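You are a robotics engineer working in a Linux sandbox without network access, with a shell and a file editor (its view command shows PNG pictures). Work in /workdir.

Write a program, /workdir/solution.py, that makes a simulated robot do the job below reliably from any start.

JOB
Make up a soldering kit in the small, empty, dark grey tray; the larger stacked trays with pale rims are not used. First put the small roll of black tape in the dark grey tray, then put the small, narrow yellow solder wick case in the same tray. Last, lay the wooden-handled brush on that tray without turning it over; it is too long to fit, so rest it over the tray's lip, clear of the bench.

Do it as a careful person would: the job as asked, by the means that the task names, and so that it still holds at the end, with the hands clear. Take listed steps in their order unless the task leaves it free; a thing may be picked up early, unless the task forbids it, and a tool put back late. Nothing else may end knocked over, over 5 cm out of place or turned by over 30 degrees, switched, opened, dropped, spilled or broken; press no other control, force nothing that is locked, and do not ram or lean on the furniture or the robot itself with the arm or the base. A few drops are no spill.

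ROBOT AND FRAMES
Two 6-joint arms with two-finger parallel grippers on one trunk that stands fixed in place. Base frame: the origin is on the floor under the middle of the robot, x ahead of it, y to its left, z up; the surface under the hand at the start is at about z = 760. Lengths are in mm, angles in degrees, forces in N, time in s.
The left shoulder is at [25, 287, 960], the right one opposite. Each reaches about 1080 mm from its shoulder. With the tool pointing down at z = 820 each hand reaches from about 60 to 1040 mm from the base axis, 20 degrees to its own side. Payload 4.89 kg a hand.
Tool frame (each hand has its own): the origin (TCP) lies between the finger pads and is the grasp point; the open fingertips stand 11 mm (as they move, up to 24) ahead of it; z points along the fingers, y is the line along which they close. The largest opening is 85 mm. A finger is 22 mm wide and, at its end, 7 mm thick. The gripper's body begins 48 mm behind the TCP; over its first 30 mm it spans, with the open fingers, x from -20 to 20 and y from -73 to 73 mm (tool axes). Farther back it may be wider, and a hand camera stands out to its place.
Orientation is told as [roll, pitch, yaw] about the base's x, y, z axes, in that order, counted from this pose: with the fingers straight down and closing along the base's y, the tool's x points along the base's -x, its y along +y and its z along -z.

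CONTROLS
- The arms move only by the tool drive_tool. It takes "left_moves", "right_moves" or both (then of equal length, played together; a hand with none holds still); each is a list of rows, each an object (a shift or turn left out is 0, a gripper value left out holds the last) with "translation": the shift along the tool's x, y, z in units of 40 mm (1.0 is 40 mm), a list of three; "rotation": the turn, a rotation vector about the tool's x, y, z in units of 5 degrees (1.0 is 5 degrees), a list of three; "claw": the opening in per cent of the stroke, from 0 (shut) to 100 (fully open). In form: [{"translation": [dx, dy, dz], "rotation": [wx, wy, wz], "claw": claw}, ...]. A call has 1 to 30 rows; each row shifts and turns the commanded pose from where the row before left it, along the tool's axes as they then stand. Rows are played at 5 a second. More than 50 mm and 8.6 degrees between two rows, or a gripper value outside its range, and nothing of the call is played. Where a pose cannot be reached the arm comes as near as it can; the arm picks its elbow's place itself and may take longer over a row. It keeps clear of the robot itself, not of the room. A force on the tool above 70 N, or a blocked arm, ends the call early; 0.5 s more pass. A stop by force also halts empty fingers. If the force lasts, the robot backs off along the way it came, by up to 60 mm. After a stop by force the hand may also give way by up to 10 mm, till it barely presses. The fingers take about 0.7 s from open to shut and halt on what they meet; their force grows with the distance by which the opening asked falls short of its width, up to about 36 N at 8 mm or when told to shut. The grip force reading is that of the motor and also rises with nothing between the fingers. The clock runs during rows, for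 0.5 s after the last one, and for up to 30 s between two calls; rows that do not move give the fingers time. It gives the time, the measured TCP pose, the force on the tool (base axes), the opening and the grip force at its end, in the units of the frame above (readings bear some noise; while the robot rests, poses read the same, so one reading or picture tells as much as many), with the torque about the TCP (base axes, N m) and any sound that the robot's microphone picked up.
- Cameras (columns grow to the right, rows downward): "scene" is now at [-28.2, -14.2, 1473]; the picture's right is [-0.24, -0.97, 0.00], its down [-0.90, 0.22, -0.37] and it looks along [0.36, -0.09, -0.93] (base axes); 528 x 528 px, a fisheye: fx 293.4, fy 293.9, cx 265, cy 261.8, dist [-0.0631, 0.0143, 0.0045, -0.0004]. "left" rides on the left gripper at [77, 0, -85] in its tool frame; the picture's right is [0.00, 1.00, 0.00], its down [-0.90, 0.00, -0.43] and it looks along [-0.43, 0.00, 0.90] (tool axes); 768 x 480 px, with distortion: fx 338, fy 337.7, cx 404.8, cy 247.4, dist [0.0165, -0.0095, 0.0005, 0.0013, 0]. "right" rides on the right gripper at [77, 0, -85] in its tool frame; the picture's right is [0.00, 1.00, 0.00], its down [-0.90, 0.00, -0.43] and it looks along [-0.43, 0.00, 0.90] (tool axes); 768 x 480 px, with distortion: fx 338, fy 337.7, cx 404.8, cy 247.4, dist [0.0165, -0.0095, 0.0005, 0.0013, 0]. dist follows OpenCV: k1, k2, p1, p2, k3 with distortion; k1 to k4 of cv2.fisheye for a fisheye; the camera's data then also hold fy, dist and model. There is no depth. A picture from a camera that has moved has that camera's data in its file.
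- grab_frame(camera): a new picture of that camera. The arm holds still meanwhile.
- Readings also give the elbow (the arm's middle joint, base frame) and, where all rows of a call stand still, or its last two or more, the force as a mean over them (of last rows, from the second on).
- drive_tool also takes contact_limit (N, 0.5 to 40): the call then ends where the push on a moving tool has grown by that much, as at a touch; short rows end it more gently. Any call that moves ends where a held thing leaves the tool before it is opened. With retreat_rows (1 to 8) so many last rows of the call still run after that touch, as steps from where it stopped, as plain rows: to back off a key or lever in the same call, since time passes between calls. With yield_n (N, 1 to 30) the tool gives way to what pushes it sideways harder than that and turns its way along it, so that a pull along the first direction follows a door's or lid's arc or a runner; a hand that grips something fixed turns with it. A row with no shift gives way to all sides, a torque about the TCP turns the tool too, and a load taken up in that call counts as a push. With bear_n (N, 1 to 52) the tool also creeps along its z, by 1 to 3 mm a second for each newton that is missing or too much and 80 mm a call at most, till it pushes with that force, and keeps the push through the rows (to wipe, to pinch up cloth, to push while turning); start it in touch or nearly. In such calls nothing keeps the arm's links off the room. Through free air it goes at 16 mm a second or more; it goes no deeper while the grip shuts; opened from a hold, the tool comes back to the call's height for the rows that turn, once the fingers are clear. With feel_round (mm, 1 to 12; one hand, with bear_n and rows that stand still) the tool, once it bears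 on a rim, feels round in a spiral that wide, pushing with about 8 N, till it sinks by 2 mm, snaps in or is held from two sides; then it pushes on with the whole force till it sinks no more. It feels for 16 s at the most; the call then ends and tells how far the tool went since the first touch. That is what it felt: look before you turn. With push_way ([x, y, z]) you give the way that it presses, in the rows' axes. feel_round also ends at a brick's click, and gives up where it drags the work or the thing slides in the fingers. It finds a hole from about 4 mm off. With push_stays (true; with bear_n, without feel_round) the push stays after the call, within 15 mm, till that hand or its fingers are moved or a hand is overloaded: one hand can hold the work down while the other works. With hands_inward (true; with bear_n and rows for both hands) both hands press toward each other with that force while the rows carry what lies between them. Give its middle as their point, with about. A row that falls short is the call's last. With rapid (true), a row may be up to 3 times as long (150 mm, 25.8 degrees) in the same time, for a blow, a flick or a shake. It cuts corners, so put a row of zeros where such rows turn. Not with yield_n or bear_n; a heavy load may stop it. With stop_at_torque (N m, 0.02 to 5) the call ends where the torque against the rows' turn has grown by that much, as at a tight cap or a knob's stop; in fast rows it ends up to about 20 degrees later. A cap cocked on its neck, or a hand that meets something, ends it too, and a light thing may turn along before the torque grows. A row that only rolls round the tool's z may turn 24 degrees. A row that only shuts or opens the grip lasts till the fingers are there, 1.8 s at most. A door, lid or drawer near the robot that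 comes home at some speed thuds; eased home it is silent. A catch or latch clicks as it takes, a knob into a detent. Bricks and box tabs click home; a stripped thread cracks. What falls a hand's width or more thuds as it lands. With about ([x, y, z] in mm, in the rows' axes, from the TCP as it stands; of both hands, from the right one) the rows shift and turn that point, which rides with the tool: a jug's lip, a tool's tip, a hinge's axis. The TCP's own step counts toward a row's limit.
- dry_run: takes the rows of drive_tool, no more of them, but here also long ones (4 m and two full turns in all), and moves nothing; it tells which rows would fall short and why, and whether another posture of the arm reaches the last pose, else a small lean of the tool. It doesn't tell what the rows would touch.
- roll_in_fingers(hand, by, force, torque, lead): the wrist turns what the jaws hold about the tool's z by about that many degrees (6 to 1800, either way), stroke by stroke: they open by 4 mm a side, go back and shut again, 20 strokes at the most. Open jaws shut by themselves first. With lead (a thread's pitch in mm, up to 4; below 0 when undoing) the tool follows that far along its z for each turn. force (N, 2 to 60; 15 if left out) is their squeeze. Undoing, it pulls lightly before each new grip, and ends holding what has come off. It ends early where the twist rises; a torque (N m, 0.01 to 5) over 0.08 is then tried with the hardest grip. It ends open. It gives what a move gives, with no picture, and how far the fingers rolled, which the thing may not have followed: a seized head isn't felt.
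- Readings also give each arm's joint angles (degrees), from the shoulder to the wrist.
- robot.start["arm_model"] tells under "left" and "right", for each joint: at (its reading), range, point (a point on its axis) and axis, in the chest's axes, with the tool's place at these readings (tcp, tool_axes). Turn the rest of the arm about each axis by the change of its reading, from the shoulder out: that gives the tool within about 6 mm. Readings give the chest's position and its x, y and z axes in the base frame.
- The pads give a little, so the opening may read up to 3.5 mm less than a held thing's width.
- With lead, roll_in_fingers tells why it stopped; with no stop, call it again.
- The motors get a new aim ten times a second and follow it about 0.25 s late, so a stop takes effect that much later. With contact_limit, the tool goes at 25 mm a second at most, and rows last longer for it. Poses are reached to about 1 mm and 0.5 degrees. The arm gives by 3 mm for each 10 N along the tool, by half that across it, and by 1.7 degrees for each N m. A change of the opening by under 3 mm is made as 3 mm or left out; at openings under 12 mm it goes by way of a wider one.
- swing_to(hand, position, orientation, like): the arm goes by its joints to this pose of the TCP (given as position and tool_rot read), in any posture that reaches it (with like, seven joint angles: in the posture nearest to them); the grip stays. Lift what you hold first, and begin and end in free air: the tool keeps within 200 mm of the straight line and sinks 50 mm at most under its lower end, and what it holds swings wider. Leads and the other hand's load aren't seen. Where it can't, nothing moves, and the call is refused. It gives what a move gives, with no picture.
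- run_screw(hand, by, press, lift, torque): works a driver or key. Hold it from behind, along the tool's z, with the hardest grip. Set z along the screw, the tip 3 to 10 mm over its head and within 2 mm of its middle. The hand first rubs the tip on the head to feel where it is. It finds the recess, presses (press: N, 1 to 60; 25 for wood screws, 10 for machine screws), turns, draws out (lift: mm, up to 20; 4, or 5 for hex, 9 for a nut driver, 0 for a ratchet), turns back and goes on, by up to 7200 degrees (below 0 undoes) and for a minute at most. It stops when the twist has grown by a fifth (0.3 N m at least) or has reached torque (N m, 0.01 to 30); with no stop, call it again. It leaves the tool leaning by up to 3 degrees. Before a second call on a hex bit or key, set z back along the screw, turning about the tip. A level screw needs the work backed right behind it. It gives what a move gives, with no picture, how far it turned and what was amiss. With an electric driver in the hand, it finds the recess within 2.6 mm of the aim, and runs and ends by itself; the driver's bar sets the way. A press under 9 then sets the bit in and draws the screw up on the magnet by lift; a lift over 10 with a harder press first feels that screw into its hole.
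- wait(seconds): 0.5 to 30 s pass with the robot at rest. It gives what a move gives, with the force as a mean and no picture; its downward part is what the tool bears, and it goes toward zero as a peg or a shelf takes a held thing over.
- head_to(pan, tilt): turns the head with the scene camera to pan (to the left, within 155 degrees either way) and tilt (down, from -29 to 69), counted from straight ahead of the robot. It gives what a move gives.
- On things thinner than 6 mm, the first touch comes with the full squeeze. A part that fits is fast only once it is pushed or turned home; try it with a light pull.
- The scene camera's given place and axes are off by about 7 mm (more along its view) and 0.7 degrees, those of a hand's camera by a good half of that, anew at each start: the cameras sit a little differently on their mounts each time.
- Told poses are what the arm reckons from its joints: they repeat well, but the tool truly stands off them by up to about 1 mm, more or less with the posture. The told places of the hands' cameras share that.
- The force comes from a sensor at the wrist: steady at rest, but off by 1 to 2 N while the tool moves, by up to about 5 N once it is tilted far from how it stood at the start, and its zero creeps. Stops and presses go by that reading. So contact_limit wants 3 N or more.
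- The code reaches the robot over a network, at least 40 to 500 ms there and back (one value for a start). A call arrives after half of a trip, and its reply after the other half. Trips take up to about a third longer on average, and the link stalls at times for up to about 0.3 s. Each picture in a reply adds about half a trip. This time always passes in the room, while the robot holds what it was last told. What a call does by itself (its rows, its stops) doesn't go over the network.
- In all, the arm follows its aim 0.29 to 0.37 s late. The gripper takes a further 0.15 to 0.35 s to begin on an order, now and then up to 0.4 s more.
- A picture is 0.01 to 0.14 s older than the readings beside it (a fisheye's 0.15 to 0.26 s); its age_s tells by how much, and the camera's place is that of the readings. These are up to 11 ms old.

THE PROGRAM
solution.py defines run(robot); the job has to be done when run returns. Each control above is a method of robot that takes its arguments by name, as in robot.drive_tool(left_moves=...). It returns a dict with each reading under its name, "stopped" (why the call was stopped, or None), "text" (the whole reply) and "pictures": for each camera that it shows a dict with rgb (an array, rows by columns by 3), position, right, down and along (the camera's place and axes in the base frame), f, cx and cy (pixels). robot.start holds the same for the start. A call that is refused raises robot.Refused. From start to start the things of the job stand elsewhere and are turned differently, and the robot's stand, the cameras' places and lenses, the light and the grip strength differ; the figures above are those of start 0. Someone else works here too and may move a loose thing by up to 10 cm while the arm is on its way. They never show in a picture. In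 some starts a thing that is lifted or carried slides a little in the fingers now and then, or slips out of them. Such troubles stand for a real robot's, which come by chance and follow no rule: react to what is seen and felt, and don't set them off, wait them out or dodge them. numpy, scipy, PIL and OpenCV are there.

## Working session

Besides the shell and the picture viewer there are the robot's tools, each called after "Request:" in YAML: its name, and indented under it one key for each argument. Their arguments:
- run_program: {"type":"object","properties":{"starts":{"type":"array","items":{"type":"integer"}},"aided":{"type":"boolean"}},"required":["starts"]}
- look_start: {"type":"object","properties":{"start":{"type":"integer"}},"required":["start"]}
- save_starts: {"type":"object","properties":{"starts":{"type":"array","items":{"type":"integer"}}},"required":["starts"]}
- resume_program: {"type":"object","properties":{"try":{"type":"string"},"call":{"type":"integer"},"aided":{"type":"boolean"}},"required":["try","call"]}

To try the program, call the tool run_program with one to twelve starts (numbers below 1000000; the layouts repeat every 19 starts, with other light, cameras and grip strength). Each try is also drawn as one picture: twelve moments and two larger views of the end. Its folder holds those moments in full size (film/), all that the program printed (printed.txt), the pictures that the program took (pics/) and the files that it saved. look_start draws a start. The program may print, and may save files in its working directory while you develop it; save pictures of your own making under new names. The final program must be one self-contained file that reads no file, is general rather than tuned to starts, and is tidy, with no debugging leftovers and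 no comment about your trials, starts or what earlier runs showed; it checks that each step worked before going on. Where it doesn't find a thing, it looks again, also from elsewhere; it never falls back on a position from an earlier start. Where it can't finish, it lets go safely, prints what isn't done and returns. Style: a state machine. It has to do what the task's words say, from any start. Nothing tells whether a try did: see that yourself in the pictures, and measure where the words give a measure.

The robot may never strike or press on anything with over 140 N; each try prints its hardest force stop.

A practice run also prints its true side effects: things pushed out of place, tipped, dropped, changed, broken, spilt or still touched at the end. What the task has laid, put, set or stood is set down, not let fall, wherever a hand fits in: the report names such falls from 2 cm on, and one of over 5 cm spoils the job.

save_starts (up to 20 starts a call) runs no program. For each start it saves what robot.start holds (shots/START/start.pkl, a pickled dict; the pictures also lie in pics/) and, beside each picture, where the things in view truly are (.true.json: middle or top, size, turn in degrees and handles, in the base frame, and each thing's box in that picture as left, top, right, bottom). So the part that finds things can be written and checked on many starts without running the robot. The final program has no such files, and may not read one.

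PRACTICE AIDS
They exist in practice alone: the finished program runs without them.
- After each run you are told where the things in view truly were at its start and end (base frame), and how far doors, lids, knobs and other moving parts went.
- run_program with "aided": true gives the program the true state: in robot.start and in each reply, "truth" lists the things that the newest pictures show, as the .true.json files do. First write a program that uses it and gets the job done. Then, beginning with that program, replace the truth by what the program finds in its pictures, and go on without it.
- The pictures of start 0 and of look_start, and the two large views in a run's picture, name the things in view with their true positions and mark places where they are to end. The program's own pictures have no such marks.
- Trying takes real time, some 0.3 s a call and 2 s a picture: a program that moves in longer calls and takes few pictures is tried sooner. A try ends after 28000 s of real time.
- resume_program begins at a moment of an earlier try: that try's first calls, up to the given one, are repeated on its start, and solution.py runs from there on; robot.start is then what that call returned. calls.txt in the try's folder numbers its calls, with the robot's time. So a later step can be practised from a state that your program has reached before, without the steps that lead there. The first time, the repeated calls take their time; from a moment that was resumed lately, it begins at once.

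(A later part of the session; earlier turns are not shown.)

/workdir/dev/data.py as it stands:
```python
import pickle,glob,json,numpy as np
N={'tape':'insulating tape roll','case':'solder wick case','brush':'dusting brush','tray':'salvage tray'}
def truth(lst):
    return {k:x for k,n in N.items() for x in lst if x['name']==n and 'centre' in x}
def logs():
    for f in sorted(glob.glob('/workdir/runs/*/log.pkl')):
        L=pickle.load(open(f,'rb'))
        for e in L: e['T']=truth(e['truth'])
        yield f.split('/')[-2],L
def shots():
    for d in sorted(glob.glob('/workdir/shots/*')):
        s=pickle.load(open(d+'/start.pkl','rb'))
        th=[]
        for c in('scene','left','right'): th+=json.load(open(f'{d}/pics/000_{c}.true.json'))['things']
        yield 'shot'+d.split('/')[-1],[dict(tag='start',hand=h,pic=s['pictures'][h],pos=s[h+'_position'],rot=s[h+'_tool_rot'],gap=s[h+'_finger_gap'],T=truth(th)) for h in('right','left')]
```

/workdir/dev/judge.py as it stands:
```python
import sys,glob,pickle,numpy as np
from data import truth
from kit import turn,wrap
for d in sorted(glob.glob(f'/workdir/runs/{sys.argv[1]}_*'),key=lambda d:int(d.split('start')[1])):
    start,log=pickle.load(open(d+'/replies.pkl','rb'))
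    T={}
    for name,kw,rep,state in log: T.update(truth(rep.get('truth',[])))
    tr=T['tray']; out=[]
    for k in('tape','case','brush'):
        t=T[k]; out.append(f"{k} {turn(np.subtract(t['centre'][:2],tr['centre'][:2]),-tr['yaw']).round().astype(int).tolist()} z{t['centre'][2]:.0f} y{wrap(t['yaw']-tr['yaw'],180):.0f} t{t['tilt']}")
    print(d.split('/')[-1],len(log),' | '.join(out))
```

Request:
run_program:
  starts: [123,124,125]
  aided: true

```text
start 123: the program ran to its end; ended at 373 s after 179 calls; force stops 0; side effects: none; picture: runs/041_start123/film.png
truly, at the start (base frame, mm): insulating tape roll middle [435.0, 8.0, 768.0], turned -69.0 degrees; salvage tray top [625.0, 63.0, 764.0], turned 18.0 degrees; solder wick case middle [580.0, -293.0, 764.0], turned -179.0 degrees; dusting brush middle [497.0, 297.0, 766.0], turned 98.0 degrees; salvage tray middle [625.0, 63.0, 768.0], turned 18.0 degrees; flux carton middle [676.0, 235.0, 782.0], turned 82.0 degrees; glue carton middle [685.0, 343.0, 781.0], turned 85.0 degrees; ballpoint pen middle [819.0, 257.0, 827.0], turned 89.0 degrees; gel pen middle [807.0, 251.0, 815.0], turned 84.0 degrees; pen cup middle [801.0, 264.0, 790.0], turned 90.0 degrees; red test lead middle [834.0, 366.0, 821.0]; black test lead middle [792.0, 439.0, 832.0]; multimeter dial middle [715.0, 525.0, 926.0], turned to 0.0 degrees (shut 0.0, open 180.0); multimeter middle [711.0, 526.0, 908.0], turned 89.0 degrees; soldering tip cleaner middle [759.0, 450.0, 788.0], turned 72.0 degrees; parts cabinet middle [713.0, 556.0, 827.0], turned 89.0 degrees
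truly, at the end (base frame, mm): insulating tape roll middle [646.0, 85.0, 772.0], turned -143.0 degrees; salvage tray top [626.0, 62.0, 764.0], turned 18.0 degrees; solder wick case middle [595.0, 70.0, 768.0], turned -162.0 degrees; dusting brush middle [632.0, 41.0, 781.0], turned 18.0 degrees; salvage tray middle [626.0, 62.0, 768.0], turned 18.0 degrees; video cord middle [400.0, -667.0, 850.0]; monitor middle [485.0, -790.0, 974.0], turned 90.0 degrees; mini computer middle [510.0, -582.0, 779.0], turned 90.0 degrees
truly, parts that move: multimeter dial turns from 0 (shut) to 180 (open) degrees: 0 at the start, 0 to 0 on the way, 0 at the end; parts box lid turns from 0 (shut) to 175 (open) degrees: -0 at the start, -0 to -0 on the way, -0 at the end
the solder wick case slipped out of the fingers; looking again
the solder wick case slipped out of the fingers; looking again
the solder wick case was not reached: the hand met something; looking again
the solder wick case was not reached: the hand met something; looking again
the brush slipped out of the fingers; looking again
the brush was not reached: the hand met something; looking again
the brush was not reached: the hand met something; looking again
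the tape: in place
the solder wick case: in place
the brush: in place

start 124: the program ran to its end; ended at 358 s after 160 calls; force stops 0; side effects: none; picture: runs/041_start124/film.png
truly, at the start (base frame, mm): insulating tape roll middle [510.0, -501.0, 768.0], turned -177.0 degrees; salvage tray top [439.0, -286.0, 764.0], turned -120.0 degrees; solder wick case middle [577.0, -276.0, 764.0], turned 146.0 degrees; dusting brush middle [616.0, 17.0, 766.0], turned -19.0 degrees; salvage tray middle [439.0, -286.0, 768.0], turned -120.0 degrees; video cord middle [400.0, -767.0, 850.0]; mini computer middle [510.0, -682.0, 779.0], turned 90.0 degrees; rosin lid middle [663.0, -172.0, 803.0], turned 90.0 degrees; rosin pot middle [663.0, -172.0, 779.0], turned 90.0 degrees; flux carton middle [676.0, 135.0, 782.0], turned 82.0 degrees; monitor middle [485.0, -890.0, 974.0], turned 90.0 degrees; coin buzzer middle [678.0, -187.0, 762.0], turned 90.0 degrees; ballpoint pen middle [819.0, 157.0, 827.0], turned 89.0 degrees; glue carton middle [685.0, 243.0, 781.0], turned 85.0 degrees; foam-lined tray middle [730.0, -548.0, 766.0], turned 97.0 degrees; pen cup middle [801.0, 164.0, 790.0], turned 90.0 degrees
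truly, at the end (base frame, mm): insulating tape roll middle [438.0, -257.0, 772.0], turned -164.0 degrees; salvage tray top [438.0, -286.0, 764.0], turned -120.0 degrees; solder wick case middle [411.0, -301.0, 768.0], turned 60.0 degrees; dusting brush middle [460.0, -294.0, 781.0], turned 60.0 degrees; salvage tray middle [438.0, -286.0, 768.0], turned -120.0 degrees; video cord middle [400.0, -767.0, 850.0]; mini computer middle [510.0, -682.0, 779.0], turned 90.0 degrees
truly, parts that move: multimeter dial turns from 0 (shut) to 180 (open) degrees: 0 at the start, 0 to 0 on the way, 0 at the end; parts box lid turns from 0 (shut) to 175 (open) degrees: -0 at the start, -0 to -0 on the way, -0 at the end
the solder wick case slipped out of the fingers; looking again
the solder wick case was not reached: the hand met something; looking again
the solder wick case was not reached: the hand met something; looking again
the brush slipped out of the fingers; looking again
the brush was not reached: the hand met something; looking again
the brush was not reached: the hand met something; looking again
the tape: in place
the solder wick case: in place
the brush: in place

start 125: the program ran to its end; ended at 339 s after 162 calls; force stops 0; side effects: none; picture: runs/041_start125/film.png
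truly, at the start (base frame, mm): insulating tape roll middle [605.0, -237.0, 768.0], turned 112.0 degrees; salvage tray top [485.0, -172.0, 764.0], turned 39.0 degrees; solder wick case middle [618.0, -143.0, 764.0], turned 98.0 degrees; dusting brush middle [397.0, 112.0, 766.0], turned -96.0 degrees; salvage tray middle [485.0, -172.0, 768.0], turned 39.0 degrees; flux carton middle [676.0, 135.0, 782.0], turned 82.0 degrees; glue carton middle [685.0, 243.0, 781.0], turned 85.0 degrees; ballpoint pen middle [819.0, 157.0, 827.0], turned 89.0 degrees; gel pen middle [807.0, 151.0, 815.0], turned 84.0 degrees; multimeter dial middle [715.0, 426.0, 926.0], turned to 0.0 degrees (shut 0.0, open 180.0); pen cup middle [801.0, 164.0, 790.0], turned 90.0 degrees; multimeter middle [711.0, 426.0, 908.0], turned 89.0 degrees; foam-lined tray middle [753.0, -546.0, 778.0], turned 94.0 degrees; foam-lined tray middle [730.0, -548.0, 766.0], turned 97.0 degrees; red test lead middle [834.0, 266.0, 821.0]; black test lead middle [792.0, 340.0, 832.0]
truly, at the end (base frame, mm): insulating tape roll middle [494.0, -145.0, 772.0], turned 82.0 degrees; salvage tray top [485.0, -172.0, 764.0], turned 39.0 degrees; solder wick case middle [455.0, -175.0, 768.0], turned -141.0 degrees; dusting brush middle [497.0, -192.0, 781.0], turned -141.0 degrees; salvage tray middle [485.0, -172.0, 768.0], turned 39.0 degrees; video cord middle [400.0, -767.0, 850.0]; mini computer middle [510.0, -682.0, 779.0], turned 90.0 degrees
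truly, parts that move: multimeter dial turns from 0 (shut) to 180 (open) degrees: 0 at the start, 0 to 0 on the way, 0 at the end; parts box lid turns from 0 (shut) to 175 (open) degrees: -0 at the start, -0 to -0 on the way, -0 at the end
the solder wick case slipped out of the fingers; looking again
the solder wick case was not reached: the hand met something; looking again
the solder wick case was not reached: the hand met something; looking again
the brush slipped out of the fingers; looking again
the brush was not reached: the hand met something; looking again
the brush was not reached: the hand met something; looking again
the tape: in place
the solder wick case: in place
the brush: in place
```

```bash
cd /workdir/dev; python3 judge.py 041; cp kit.py ../solution.py
```

```text
041_start123 179 tape [26, 16] z772 y19 t0 | case [-27, 17] z768 y0 t0 | brush [-1, -22] z781 y0 t1
041_start124 160 tape [-25, -14] z772 y-44 t0 | case [26, -16] z768 y0 t0 | brush [-4, 23] z781 y0 t1
041_start125 162 tape [24, 15] z772 y43 t0 | case [-25, 17] z768 y0 t0 | brush [-3, -23] z781 y0 t1
```

```bash
cd /workdir/dev; diff kit_v14.py kit.py | grep '^>' | cut -c3-; awk '{ if (length($0)>m) m=length($0) } END {print "max line", m}' kit.py; python3 -m pyflakes kit.py 2>&1 | head; cmp kit.py ../solution.py && echo same
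```

```text
MOST_TRIES = 12                           # for each thing
BRUSH_ON_EDGE = Outline([mirrored((-78, 2.5), (-70, 4.5), (3, 4.5)), mirrored((49, 4.5), (76, 4.5))],
                        (11, 11), 360, "yellow", 0.15, match=0.9, yellow=(0.2, 9))
PINCH_HEIGHTS = {TAPE_ON_EDGE: 23.0, BRUSH_ON_EDGE: 9.0}      # of the fingertips, to lean a thing over
        if np.mean(steps[best] > 0.08) > 0.8:         # faint edges will do till clear ones are seen
            self.shift, self.checked = shift, np.mean(steps[best] > 0.15) > 0.8
    def guesses(self, outline, shade, count=16):
    """One arm with its gripper and its camera; its poses are those with the fingers pointing down."""
        shift, twist = [*spot.xy, z] - self.position, [0, 0, spot.yaw] - self.rpy
        return max(np.linalg.norm(shift) / stride, np.linalg.norm(twist) / 8, 1)
    def lean_over(self, side, depth):
        """Pinch an upright thing, lean it to one side about its foot, this far under the TCP, and draw back."""
        self.play([{"claw": 0}])
        lift, lean, back = {"translation": [0, 0, -0.15]}, {"rotation": [side, 0, 0]}, {"translation": [0, 0, -0.1]}
        self.play([lift, *[lean] * 9], about=[0, 0, depth], contact_limit=8)
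        self.open_to(self.gap + 10)
        self.play([back] * 10)

    DRAW_CLEAR = auto()
        area, least_seen = ((spot.xy, 170), 0.5) if spot and self.slack else (WORK_AREA, 0.85)
        if not self.sight(self.hand.look(), *area, least_seen):
        spot = self.spots[self.thing]
        if spot.outline in PINCH_HEIGHTS:
        if spot.level <= TRAY_FLOOR_Z and sum(grasp.distance(spot) < 50 for grasp in self.balked) >= 2:
            return State.DRAW_CLEAR
        self.grasp, self.opening = self.choose_grasp(self.room_round(view))
        """The thing stands on its edge: lean it over, away from the tray's wall if there is room on that side."""
        hand, spot, room_at = self.hand, self.spots[self.thing], self.room_round(self.hand.look())
        grasp = Spot(spot.xy, handy_yaw(spot.xy, spot.yaw))
        lanes = {side: grasp.to_base(grid([0], side * np.arange(15, 42, 3))) for side in (1, -1)}
        side = max(lanes, key=lambda side: (min(*room_at(lanes[side]), 3), self.room_to_wall(spot, lanes[side][-1])))
        depth = PINCH_HEIGHTS[spot.outline] + tip_reach(spot.outline.width)
        z = (self.thing.rest_z if in_tray else BENCH_Z) + depth
        hand.move(grasp, HOVER_Z, spot.outline.width + 19)
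        if hand.feel_to(grasp, z + 20) and hand.feel_to(grasp, z, gently=True):
            hand.lean_over(side, depth)
    def draw_clear(self):
        """The fingers find no room beside the thing: lay their tips on it and draw it away from its neighbour."""
        hand, spot, room_at = self.hand, self.spots[self.thing], self.room_round(self.hand.look())
        edge = spot.to_base(spot.outline.points)
        way = max(range(0, 360, 15), key=lambda way: sum(
            np.sqrt(np.clip(room_at(edge + turn([along, 0], way)).min(), 0, 40)) for along in range(5, 45, 5)))
        start, goal = (Spot(spot.xy + turn([along, 0], way), handy_yaw(spot.xy, way)) for along in (7, 37))
        z = spot.level + self.thing.height + tip_reach(0)
        hand.move(start, HOVER_Z, 0)
        if hand.feel_to(start, z + 10) and not hand.feel_to(start, z - 7, gently=True) and hand.z < z + 4:
            hand.play(hand.rows_to(goal, hand.z, [1] * 10), bear_n=4)
        hand.rise(HOVER_Z)
        self.balked.clear()
        return self.turn_to(self.thing if spot.level == BENCH_Z else TRAY)

    def sight(self, view, middle, half, least_seen):
        plan = self.plan_for(view, thing, middle, half)
        spot = spot or plan.search(thing.on_bench, self.slack, least_seen)
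        return spot or (plan.search(BRUSH_ON_EDGE) if thing is BRUSH and self.tries[thing] else None)
            plan = Plan(view, tray.xy, 160, thing.rest_z)
            spot = plan.search(thing.on_tray, self.slack) or plan.search(BRUSH_ON_EDGE)
    def room_round(self, view):
        """A function that gives, for points near the thing, their distance from whatever else stands there."""
        spot = self.spots[self.thing]
        plan.hide(self.thing, spot, 5)
        return lambda points: np.fmin(read_at(room, plan.cast(points, 0)[None])[0], self.room_to_wall(spot, points))

    def choose_grasp(self, room_at):
        """The hand's spot and opening that leave the fingers the most room."""
        thing, spot = self.thing, self.spots[self.thing]
            return np.mean(np.clip(5 - room_at(points), 0, None) ** 2) + extra + 5 * balked
        if local.level != thing.rest_z or local.outline in PINCH_HEIGHTS:
max line 117
python3.13: No module named pyflakes
same
```

Request:
run_program:
  starts: [40000,41021,42042,43063,44084,45105,46126,47147,48168,49189,50210,51231]
  aided: false

```text
start 40000: the program ran to its end; ended at 169 s after 75 calls; force stops 0; side effects: none; picture: runs/042_start40000/film.png
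truly, at the start (base frame, mm): insulating tape roll middle [596.0, -296.0, 768.0], turned 68.0 degrees; salvage tray top [582.0, 10.0, 764.0], turned -44.0 degrees; solder wick case middle [663.0, -218.0, 764.0], turned 49.0 degrees; dusting brush middle [532.0, 207.0, 766.0], turned -59.0 degrees; salvage tray middle [582.0, 10.0, 768.0], turned -44.0 degrees; flux carton middle [726.0, 185.0, 782.0], turned 82.0 degrees; glue carton middle [735.0, 293.0, 781.0], turned 85.0 degrees; rosin lid middle [713.0, -122.0, 803.0], turned 90.0 degrees; rosin pot middle [713.0, -122.0, 779.0], turned 90.0 degrees; gel pen middle [857.0, 201.0, 815.0], turned 84.0 degrees; coin buzzer middle [728.0, -137.0, 762.0], turned 90.0 degrees; ballpoint pen middle [869.0, 207.0, 827.0], turned 89.0 degrees; pen cup middle [851.0, 214.0, 790.0], turned 90.0 degrees; foam-lined tray middle [780.0, -498.0, 766.0], turned 97.0 degrees; foam-lined tray middle [803.0, -496.0, 778.0], turned 94.0 degrees; mini computer middle [560.0, -632.0, 779.0], turned 90.0 degrees
truly, at the end (base frame, mm): insulating tape roll middle [552.0, 16.0, 772.0], turned 155.0 degrees; salvage tray top [582.0, 10.0, 764.0], turned -44.0 degrees; solder wick case middle [592.0, -21.0, 768.0], turned -45.0 degrees; dusting brush middle [595.0, 28.0, 781.0], turned -44.0 degrees; salvage tray middle [582.0, 10.0, 768.0], turned -44.0 degrees; video cord middle [450.0, -717.0, 850.0]; monitor middle [535.0, -840.0, 974.0], turned 90.0 degrees; mini computer middle [560.0, -632.0, 779.0], turned 90.0 degrees
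truly, parts that move: multimeter dial turns from 0 (shut) to 180 (open) degrees: 0 at the start, 0 to 0 on the way, 0 at the end; parts box lid turns from 0 (shut) to 175 (open) degrees: -0 at the start, -0 to -0 on the way, -0 at the end
the tape: in place
the solder wick case: in place
the brush: in place

start 41021: the program ran to its end; ended at 160 s after 75 calls; force stops 0; side effects: none; picture: runs/042_start41021/film.png
truly, at the start (base frame, mm): insulating tape roll middle [611.0, -197.0, 768.0], turned -156.0 degrees; salvage tray top [505.0, -97.0, 764.0], turned -114.0 degrees; solder wick case middle [529.0, -350.0, 764.0], turned -68.0 degrees; dusting brush middle [528.0, 337.0, 766.0], turned 47.0 degrees; salvage tray middle [505.0, -97.0, 768.0], turned -114.0 degrees; flux carton middle [676.0, 185.0, 782.0], turned 82.0 degrees; ballpoint pen middle [819.0, 207.0, 827.0], turned 89.0 degrees; gel pen middle [807.0, 201.0, 815.0], turned 84.0 degrees; glue carton middle [685.0, 293.0, 781.0], turned 85.0 degrees; pen cup middle [801.0, 214.0, 790.0], turned 90.0 degrees; red test lead middle [834.0, 316.0, 821.0]; multimeter dial middle [715.0, 476.0, 926.0], turned to 0.0 degrees (shut 0.0, open 180.0); black test lead middle [792.0, 390.0, 832.0]; multimeter middle [711.0, 476.0, 908.0], turned 89.0 degrees; rosin lid middle [663.0, -122.0, 803.0], turned 90.0 degrees; soldering tip cleaner middle [759.0, 400.0, 788.0], turned 72.0 degrees
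truly, at the end (base frame, mm): insulating tape roll middle [500.0, -68.0, 772.0], turned -163.0 degrees; salvage tray top [505.0, -97.0, 764.0], turned -114.0 degrees; solder wick case middle [480.0, -117.0, 768.0], turned 66.0 degrees; dusting brush middle [524.0, -106.0, 781.0], turned 66.0 degrees; salvage tray middle [505.0, -97.0, 768.0], turned -114.0 degrees; video cord middle [400.0, -717.0, 850.0]; mini computer middle [510.0, -632.0, 779.0], turned 90.0 degrees; monitor middle [485.0, -840.0, 974.0], turned 90.0 degrees
truly, parts that move: multimeter dial turns from 0 (shut) to 180 (open) degrees: 0 at the start, 0 to 0 on the way, 0 at the end; parts box lid turns from 0 (shut) to 175 (open) degrees: -0 at the start, -0 to -0 on the way, -0 at the end
the tape: in place
the solder wick case: in place
the brush: in place

start 42042: the program ran to its end; ended at 168 s after 75 calls; force stops 0; side effects: none; picture: runs/042_start42042/film.png
truly, at the start (base frame, mm): insulating tape roll middle [576.0, -33.0, 768.0], turned -90.0 degrees; salvage tray top [400.0, -18.0, 764.0], turned -59.0 degrees; dusting brush middle [510.0, 238.0, 766.0], turned -132.0 degrees; salvage tray middle [400.0, -18.0, 768.0], turned -59.0 degrees; multimeter dial middle [665.0, 476.0, 926.0], turned to 0.0 degrees (shut 0.0, open 180.0); multimeter middle [661.0, 476.0, 908.0], turned 89.0 degrees; ballpoint pen middle [769.0, 207.0, 827.0], turned 89.0 degrees; gel pen middle [757.0, 201.0, 815.0], turned 84.0 degrees; glue carton middle [635.0, 293.0, 781.0], turned 85.0 degrees; black test lead middle [742.0, 390.0, 832.0]; red test lead middle [784.0, 316.0, 821.0]; flux carton middle [626.0, 185.0, 782.0], turned 82.0 degrees; pen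 cup middle [751.0, 214.0, 790.0], turned 90.0 degrees; rosin lid middle [613.0, -122.0, 803.0], turned 90.0 degrees; foam-lined tray middle [703.0, -496.0, 778.0], turned 94.0 degrees; gasket box middle [885.0, -303.0, 773.0], turned 107.0 degrees
truly, at the end (base frame, mm): insulating tape roll middle [373.0, -4.0, 772.0], turned -56.0 degrees; salvage tray top [400.0, -18.0, 764.0], turned -59.0 degrees; solder wick case middle [402.0, -50.0, 768.0], turned -59.0 degrees; dusting brush middle [416.0, -2.0, 781.0], turned 121.0 degrees; salvage tray middle [400.0, -18.0, 768.0], turned -59.0 degrees; video cord middle [350.0, -717.0, 850.0]; mini computer middle [460.0, -632.0, 779.0], turned 90.0 degrees; monitor middle [435.0, -840.0, 974.0], turned 90.0 degrees; multimeter dial middle [665.0, 476.0, 926.0], turned to 0.0 degrees (shut 0.0, open 180.0); multimeter middle [661.0, 476.0, 908.0], turned 89.0 degrees
truly, parts that move: multimeter dial turns from 0 (shut) to 180 (open) degrees: 0 at the start, 0 to 0 on the way, 0 at the end; parts box lid turns from 0 (shut) to 175 (open) degrees: -0 at the start, -0 to -0 on the way, -0 at the end
the tape: in place
the solder wick case: in place
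the brush: in place

start 43063: the program ran to its end; ended at 172 s after 75 calls; force stops 0; side effects: none; picture: runs/042_start43063/film.png
truly, at the start (base frame, mm): insulating tape roll middle [435.0, 8.0, 768.0], turned -69.0 degrees; salvage tray top [625.0, 63.0, 764.0], turned 18.0 degrees; solder wick case middle [580.0, -293.0, 764.0], turned -179.0 degrees; dusting brush middle [497.0, 297.0, 766.0], turned 98.0 degrees; salvage tray middle [625.0, 63.0, 768.0], turned 18.0 degrees; glue carton middle [685.0, 343.0, 781.0], turned 85.0 degrees; flux carton middle [676.0, 235.0, 782.0], turned 82.0 degrees; gel pen middle [807.0, 251.0, 815.0], turned 84.0 degrees; ballpoint pen middle [819.0, 257.0, 827.0], turned 89.0 degrees; pen cup middle [801.0, 264.0, 790.0], turned 90.0 degrees; black test lead middle [792.0, 439.0, 832.0]; red test lead middle [834.0, 366.0, 821.0]; multimeter dial middle [715.0, 525.0, 926.0], turned to 0.0 degrees (shut 0.0, open 180.0); multimeter middle [711.0, 526.0, 908.0], turned 89.0 degrees; soldering tip cleaner middle [759.0, 450.0, 788.0], turned 72.0 degrees; parts cabinet middle [713.0, 556.0, 827.0], turned 89.0 degrees
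truly, at the end (base frame, mm): insulating tape roll middle [644.0, 86.0, 772.0], turned -143.0 degrees; salvage tray top [625.0, 63.0, 764.0], turned 18.0 degrees; solder wick case middle [595.0, 70.0, 768.0], turned -163.0 degrees; dusting brush middle [631.0, 42.0, 781.0], turned 18.0 degrees; salvage tray middle [625.0, 63.0, 768.0], turned 18.0 degrees; video cord middle [400.0, -667.0, 850.0]; monitor middle [485.0, -790.0, 974.0], turned 90.0 degrees; mini computer middle [510.0, -582.0, 779.0], turned 90.0 degrees
truly, parts that move: multimeter dial turns from 0 (shut) to 180 (open) degrees: 0 at the start, 0 to 0 on the way, 0 at the end; parts box lid turns from 0 (shut) to 175 (open) degrees: -0 at the start, -0 to -0 on the way, -0 at the end
the tape: in place
the solder wick case: in place
the brush: in place

start 44084: the program ran to its end; ended at 164 s after 75 calls; force stops 0; side effects: none; picture: runs/042_start44084/film.png
truly, at the start (base frame, mm): insulating tape roll middle [413.0, -426.0, 768.0], turned 150.0 degrees; salvage tray top [550.0, 6.0, 764.0], turned 135.0 degrees; solder wick case middle [430.0, -333.0, 764.0], turned -166.0 degrees; dusting brush middle [523.0, 411.0, 766.0], turned 92.0 degrees; salvage tray middle [550.0, 6.0, 768.0], turned 135.0 degrees; multimeter dial middle [715.0, 426.0, 926.0], turned to 0.0 degrees (shut 0.0, open 180.0); multimeter middle [711.0, 426.0, 908.0], turned 89.0 degrees; black test lead middle [792.0, 340.0, 832.0]; glue carton middle [685.0, 243.0, 781.0], turned 85.0 degrees; red test lead middle [834.0, 266.0, 821.0]; ballpoint pen middle [819.0, 157.0, 827.0], turned 89.0 degrees; gel pen middle [807.0, 151.0, 815.0], turned 84.0 degrees; parts cabinet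 middle [713.0, 456.0, 827.0], turned 89.0 degrees; soldering tip cleaner middle [759.0, 350.0, 788.0], turned 72.0 degrees; flux carton middle [676.0, 135.0, 782.0], turned 82.0 degrees; pen cup middle [801.0, 164.0, 790.0], turned 90.0 degrees
truly, at the end (base frame, mm): insulating tape roll middle [521.0, 13.0, 772.0], turned -134.0 degrees; salvage tray top [550.0, 6.0, 764.0], turned 135.0 degrees; solder wick case middle [558.0, -25.0, 768.0], turned 135.0 degrees; dusting brush middle [562.0, 24.0, 781.0], turned -44.0 degrees; salvage tray middle [550.0, 6.0, 768.0], turned 135.0 degrees; video cord middle [400.0, -767.0, 850.0]; mini computer middle [510.0, -682.0, 779.0], turned 90.0 degrees
truly, parts that move: multimeter dial turns from 0 (shut) to 180 (open) degrees: 0 at the start, 0 to 0 on the way, 0 at the end
the tape: in place
the solder wick case: in place
the brush: in place

start 45105: the program ran to its end; ended at 184 s after 83 calls; force stops 0; side effects: none; picture: runs/042_start45105/film.png
truly, at the start (base frame, mm): insulating tape roll middle [494.0, -181.0, 768.0], turned -31.0 degrees; salvage tray top [502.0, 93.0, 764.0], turned -7.0 degrees; solder wick case middle [566.0, -358.0, 764.0], turned -82.0 degrees; dusting brush middle [404.0, -61.0, 766.0], turned -101.0 degrees; salvage tray middle [502.0, 93.0, 768.0], turned -7.0 degrees; flux carton middle [676.0, 185.0, 782.0], turned 82.0 degrees; glue carton middle [685.0, 293.0, 781.0], turned 85.0 degrees; gel pen middle [807.0, 201.0, 815.0], turned 84.0 degrees; ballpoint pen middle [819.0, 207.0, 827.0], turned 89.0 degrees; pen cup middle [801.0, 214.0, 790.0], turned 90.0 degrees; multimeter dial middle [715.0, 475.0, 926.0], turned to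 0.0 degrees (shut 0.0, open 180.0); multimeter middle [711.0, 476.0, 908.0], turned 89.0 degrees; black test lead middle [792.0, 389.0, 832.0]; red test lead middle [834.0, 316.0, 821.0]; soldering tip cleaner middle [759.0, 400.0, 788.0], turned 72.0 degrees; rosin lid middle [663.0, -122.0, 803.0], turned 90.0 degrees
truly, at the end (base frame, mm): insulating tape roll middle [475.0, 81.0, 772.0], turned 72.0 degrees; salvage tray top [502.0, 93.0, 764.0], turned -7.0 degrees; solder wick case middle [527.0, 74.0, 768.0], turned -7.0 degrees; dusting brush middle [504.0, 115.0, 781.0], turned -6.0 degrees; salvage tray middle [502.0, 93.0, 768.0], turned -7.0 degrees; video cord middle [400.0, -717.0, 850.0]; mini computer middle [510.0, -632.0, 779.0], turned 90.0 degrees; monitor middle [485.0, -840.0, 974.0], turned 90.0 degrees
truly, parts that move: multimeter dial turns from 0 (shut) to 180 (open) degrees: 0 at the start, 0 to 0 on the way, 0 at the end; parts box lid turns from 0 (shut) to 175 (open) degrees: -0 at the start, -0 to -0 on the way, -0 at the end
the brush is not seen where it was; looking again
the tape: in place
the solder wick case: in place
the brush: in place

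start 46126: the program ran to its end; ended at 162 s after 75 calls; force stops 0; side effects: none; picture: runs/042_start46126/film.png
truly, at the start (base frame, mm): insulating tape roll middle [445.0, -289.0, 768.0], turned 54.0 degrees; salvage tray top [474.0, -8.0, 764.0], turned -39.0 degrees; solder wick case middle [467.0, -420.0, 764.0], turned -5.0 degrees; dusting brush middle [409.0, 251.0, 766.0], turned -68.0 degrees; salvage tray middle [474.0, -8.0, 768.0], turned -39.0 degrees; monitor power button middle [518.0, -650.0, 938.0], slid to -0.0 (shut 0.0, open 2.0); flux carton middle [676.0, 185.0, 782.0], turned 82.0 degrees; rosin lid middle [663.0, -122.0, 803.0], turned 90.0 degrees; gel pen middle [807.0, 201.0, 815.0], turned 84.0 degrees; ballpoint pen middle [819.0, 207.0, 827.0], turned 89.0 degrees; rosin pot middle [663.0, -122.0, 779.0], turned 90.0 degrees; foam-lined tray middle [730.0, -498.0, 766.0], turned 97.0 degrees; foam-lined tray middle [753.0, -496.0, 778.0], turned 94.0 degrees; mini computer middle [510.0, -632.0, 779.0], turned 90.0 degrees; pen cup middle [801.0, 214.0, 790.0], turned 90.0 degrees; coin buzzer middle [678.0, -137.0, 762.0], turned 90.0 degrees
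truly, at the end (base frame, mm): insulating tape roll middle [445.0, -3.0, 772.0], turned 138.0 degrees; salvage tray top [474.0, -8.0, 764.0], turned -39.0 degrees; solder wick case middle [486.0, -38.0, 768.0], turned -39.0 degrees; dusting brush middle [484.0, 13.0, 781.0], turned 141.0 degrees; salvage tray middle [474.0, -8.0, 768.0], turned -39.0 degrees; video cord middle [400.0, -717.0, 850.0]; mini computer middle [510.0, -632.0, 779.0], turned 90.0 degrees; monitor middle [485.0, -840.0, 974.0], turned 90.0 degrees
truly, parts that move: monitor power button slides from 0 (shut) to 2 (open) mm: -0 at the start, -0 to -0 on the way, -0 at the end; multimeter dial turns from 0 (shut) to 180 (open) degrees: 0 at the start, 0 to 0 on the way, 0 at the end
the tape: in place
the solder wick case: in place
the brush: in place

start 47147: the program ran to its end; ended at 172 s after 75 calls; force stops 0; side effects: none; picture: runs/042_start47147/film.png
truly, at the start (base frame, mm): insulating tape roll middle [556.0, -188.0, 768.0], turned 121.0 degrees; salvage tray top [416.0, -80.0, 764.0], turned 101.0 degrees; solder wick case middle [633.0, -62.0, 764.0], turned -17.0 degrees; dusting brush middle [518.0, 275.0, 766.0], turned 49.0 degrees; salvage tray middle [416.0, -80.0, 768.0], turned 101.0 degrees; flux carton middle [676.0, 185.0, 782.0], turned 82.0 degrees; gel pen middle [807.0, 201.0, 815.0], turned 84.0 degrees; ballpoint pen middle [819.0, 207.0, 827.0], turned 89.0 degrees; pen cup middle [801.0, 214.0, 790.0], turned 90.0 degrees; glue carton middle [685.0, 293.0, 781.0], turned 85.0 degrees; red test lead middle [834.0, 316.0, 821.0]; rosin lid middle [663.0, -122.0, 803.0], turned 90.0 degrees; black test lead middle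 [792.0, 390.0, 832.0]; coin buzzer middle [678.0, -137.0, 762.0], turned 90.0 degrees; rosin pot middle [663.0, -122.0, 779.0], turned 90.0 degrees; six-lobe screwdriver middle [968.0, 170.0, 858.0], turned 90.0 degrees
truly, at the end (base frame, mm): insulating tape roll middle [397.0, -58.0, 772.0], turned 153.0 degrees; salvage tray top [416.0, -80.0, 764.0], turned 101.0 degrees; solder wick case middle [405.0, -112.0, 768.0], turned -80.0 degrees; dusting brush middle [439.0, -75.0, 781.0], turned -80.0 degrees; salvage tray middle [416.0, -80.0, 768.0], turned 101.0 degrees; video cord middle [400.0, -717.0, 850.0]; mini computer middle [510.0, -632.0, 779.0], turned 90.0 degrees; monitor middle [485.0, -840.0, 974.0], turned 90.0 degrees
truly, parts that move: parts box lid turns from 0 (shut) to 175 (open) degrees: -0 at the start, -0 to -0 on the way, -0 at the end; multimeter dial turns from 0 (shut) to 180 (open) degrees: 0 at the start, 0 to 0 on the way, 0 at the end
the tape: in place
the solder wick case: in place
the brush: in place

start 48168: the program ran to its end; ended at 161 s after 74 calls; force stops 0; side effects: none; picture: runs/042_start48168/film.png
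truly, at the start (base frame, mm): insulating tape roll middle [461.0, -475.0, 768.0], turned -64.0 degrees; salvage tray top [528.0, -91.0, 764.0], turned 65.0 degrees; solder wick case middle [460.0, -315.0, 764.0], turned -114.0 degrees; dusting brush middle [458.0, 85.0, 766.0], turned 143.0 degrees; salvage tray middle [528.0, -91.0, 768.0], turned 65.0 degrees; mini computer middle [510.0, -632.0, 779.0], turned 90.0 degrees; flux carton middle [676.0, 185.0, 782.0], turned 82.0 degrees; gel pen middle [807.0, 201.0, 815.0], turned 84.0 degrees; rosin lid middle [663.0, -122.0, 803.0], turned 90.0 degrees; ballpoint pen middle [819.0, 207.0, 827.0], turned 89.0 degrees; foam-lined tray middle [730.0, -498.0, 766.0], turned 97.0 degrees; pen cup middle [801.0, 214.0, 790.0], turned 90.0 degrees; rosin pot middle [663.0, -122.0, 779.0], turned 90.0 degrees; foam-lined tray middle [753.0, -496.0, 778.0], turned 94.0 degrees; glue carton middle [685.0, 293.0, 781.0], turned 85.0 degrees; coin buzzer middle [678.0, -137.0, 762.0], turned 90.0 degrees
truly, at the end (base frame, mm): insulating tape roll middle [526.0, -62.0, 772.0], turned -43.0 degrees; salvage tray top [529.0, -91.0, 764.0], turned 64.0 degrees; solder wick case middle [504.0, -108.0, 768.0], turned 63.0 degrees; dusting brush middle [549.0, -104.0, 781.0], turned -115.0 degrees; salvage tray middle [529.0, -91.0, 768.0], turned 64.0 degrees; video cord middle [400.0, -717.0, 850.0]; mini computer middle [510.0, -632.0, 779.0], turned 90.0 degrees; monitor middle [485.0, -840.0, 974.0], turned 90.0 degrees
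truly, parts that move: multimeter dial turns from 0 (shut) to 180 (open) degrees: 0 at the start, 0 to 0 on the way, 0 at the end
the tape: in place
the solder wick case: in place
the brush: in place

start 49189: the program ran to its end; ended at 204 s after 84 calls; force stops 0; side effects: none; picture: runs/042_start49189/film.png
truly, at the start (base frame, mm): insulating tape roll middle [520.0, -221.0, 768.0], turned -85.0 degrees; salvage tray top [518.0, -81.0, 764.0], turned 173.0 degrees; solder wick case middle [366.0, -258.0, 764.0], turned -110.0 degrees; dusting brush middle [438.0, 164.0, 766.0], turned 28.0 degrees; salvage tray middle [518.0, -81.0, 768.0], turned 173.0 degrees; flux carton middle [626.0, 135.0, 782.0], turned 82.0 degrees; foam-lined tray middle [703.0, -546.0, 778.0], turned 94.0 degrees; foam-lined tray middle [680.0, -548.0, 766.0], turned 97.0 degrees; glue carton middle [635.0, 243.0, 781.0], turned 85.0 degrees; gel pen middle [757.0, 151.0, 815.0], turned 84.0 degrees; ballpoint pen middle [769.0, 157.0, 827.0], turned 89.0 degrees; pen cup middle [751.0, 164.0, 790.0], turned 90.0 degrees; mouse cord middle [841.0, -552.0, 762.0]; rosin lid middle [613.0, -172.0, 803.0], turned 90.0 degrees; coin buzzer middle [628.0, -187.0, 762.0], turned 90.0 degrees; rosin pot middle [613.0, -172.0, 779.0], turned 90.0 degrees
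truly, at the end (base frame, mm): insulating tape roll middle [492.0, -92.0, 772.0], turned -160.0 degrees; salvage tray top [518.0, -81.0, 764.0], turned 173.0 degrees; solder wick case middle [546.0, -101.0, 768.0], turned -7.0 degrees; dusting brush middle [520.0, -59.0, 781.0], turned -8.0 degrees; salvage tray middle [518.0, -81.0, 768.0], turned 173.0 degrees; video cord middle [350.0, -767.0, 850.0]; mini computer middle [460.0, -682.0, 779.0], turned 90.0 degrees; multimeter dial middle [665.0, 425.0, 926.0], turned to 0.0 degrees (shut 0.0, open 180.0); multimeter middle [661.0, 426.0, 908.0], turned 89.0 degrees; monitor middle [435.0, -890.0, 974.0], turned 90.0 degrees
truly, parts that move: multimeter dial turns from 0 (shut) to 180 (open) degrees: 0 at the start, 0 to 0 on the way, 0 at the end
the solder wick case is not seen where it was; looking again
the tape: in place
the solder wick case: in place
the brush: in place

start 50210: the program ran to its end; ended at 195 s after 75 calls; force stops 0; side effects: none; picture: runs/042_start50210/film.png
truly, at the start (base frame, mm): insulating tape roll middle [507.0, -356.0, 768.0], turned -140.0 degrees; salvage tray top [585.0, -127.0, 764.0], turned 168.0 degrees; solder wick case middle [495.0, -268.0, 764.0], turned 88.0 degrees; dusting brush middle [506.0, 164.0, 766.0], turned 38.0 degrees; salvage tray middle [585.0, -127.0, 768.0], turned 168.0 degrees; flux carton middle [726.0, 185.0, 782.0], turned 82.0 degrees; rosin lid middle [713.0, -122.0, 803.0], turned 90.0 degrees; gel pen middle [857.0, 201.0, 815.0], turned 84.0 degrees; glue carton middle [735.0, 293.0, 781.0], turned 85.0 degrees; ballpoint pen middle [869.0, 207.0, 827.0], turned 89.0 degrees; rosin pot middle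 [713.0, -122.0, 779.0], turned 90.0 degrees; pen cup middle [851.0, 214.0, 790.0], turned 90.0 degrees; coin buzzer middle [728.0, -137.0, 762.0], turned 90.0 degrees; red test lead middle [884.0, 316.0, 821.0]; mini computer middle [560.0, -632.0, 779.0], turned 90.0 degrees; black test lead middle [842.0, 390.0, 832.0]
truly, at the end (base frame, mm): insulating tape roll middle [557.0, -136.0, 772.0], turned 150.0 degrees; salvage tray top [585.0, -127.0, 764.0], turned 168.0 degrees; solder wick case middle [611.0, -148.0, 768.0], turned 168.0 degrees; dusting brush middle [589.0, -105.0, 781.0], turned -11.0 degrees; salvage tray middle [585.0, -127.0, 768.0], turned 168.0 degrees; video cord middle [450.0, -717.0, 850.0]; monitor middle [535.0, -840.0, 974.0], turned 90.0 degrees
truly, parts that move: multimeter dial turns from 0 (shut) to 180 (open) degrees: 0 at the start, 0 to 0 on the way, 0 at the end; parts box lid turns from 0 (shut) to 175 (open) degrees: -0 at the start, -0 to -0 on the way, -0 at the end
the tape: in place
the solder wick case: in place
the brush: in place

start 51231: the program ran to its end; ended at 164 s after 76 calls; force stops 0; side effects: none; picture: runs/042_start51231/film.png
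truly, at the start (base frame, mm): insulating tape roll middle [495.0, -497.0, 768.0], turned -32.0 degrees; salvage tray top [546.0, -289.0, 764.0], turned 140.0 degrees; solder wick case middle [612.0, -112.0, 764.0], turned 87.0 degrees; dusting brush middle [576.0, 380.0, 766.0], turned 115.0 degrees; salvage tray middle [546.0, -289.0, 768.0], turned 140.0 degrees; monitor power button middle [518.0, -700.0, 938.0], slid to -0.0 (shut 0.0, open 2.0); flux carton middle [676.0, 135.0, 782.0], turned 82.0 degrees; mini computer middle [510.0, -682.0, 779.0], turned 90.0 degrees; rosin lid middle [663.0, -172.0, 803.0], turned 90.0 degrees; foam-lined tray middle [730.0, -548.0, 766.0], turned 97.0 degrees; rosin pot middle [663.0, -172.0, 779.0], turned 90.0 degrees; foam-lined tray middle [753.0, -546.0, 778.0], turned 94.0 degrees; gel pen middle [807.0, 151.0, 815.0], turned 84.0 degrees; ballpoint pen middle [819.0, 157.0, 827.0], turned 89.0 degrees; glue carton middle [685.0, 243.0, 781.0], turned 85.0 degrees; coin buzzer middle [678.0, -187.0, 762.0], turned 90.0 degrees
truly, at the end (base frame, mm): insulating tape roll middle [517.0, -286.0, 772.0], turned 54.0 degrees; salvage tray top [546.0, -289.0, 764.0], turned 140.0 degrees; solder wick case middle [559.0, -321.0, 768.0], turned 140.0 degrees; dusting brush middle [560.0, -271.0, 781.0], turned -40.0 degrees; salvage tray middle [546.0, -289.0, 768.0], turned 140.0 degrees; video cord middle [400.0, -767.0, 850.0]; mini computer middle [510.0, -682.0, 779.0], turned 90.0 degrees
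truly, parts that move: monitor power button slides from 0 (shut) to 2 (open) mm: -0 at the start, -0 to -0 on the way, -0 at the end; multimeter dial turns from 0 (shut) to 180 (open) degrees: 0 at the start, 0 to 0 on the way, 0 at the end; parts box lid turns from 0 (shut) to 175 (open) degrees: -0 at the start, -0 to -0 on the way, -0 at the end
the tape: in place
the solder wick case: in place
the brush: in place
```

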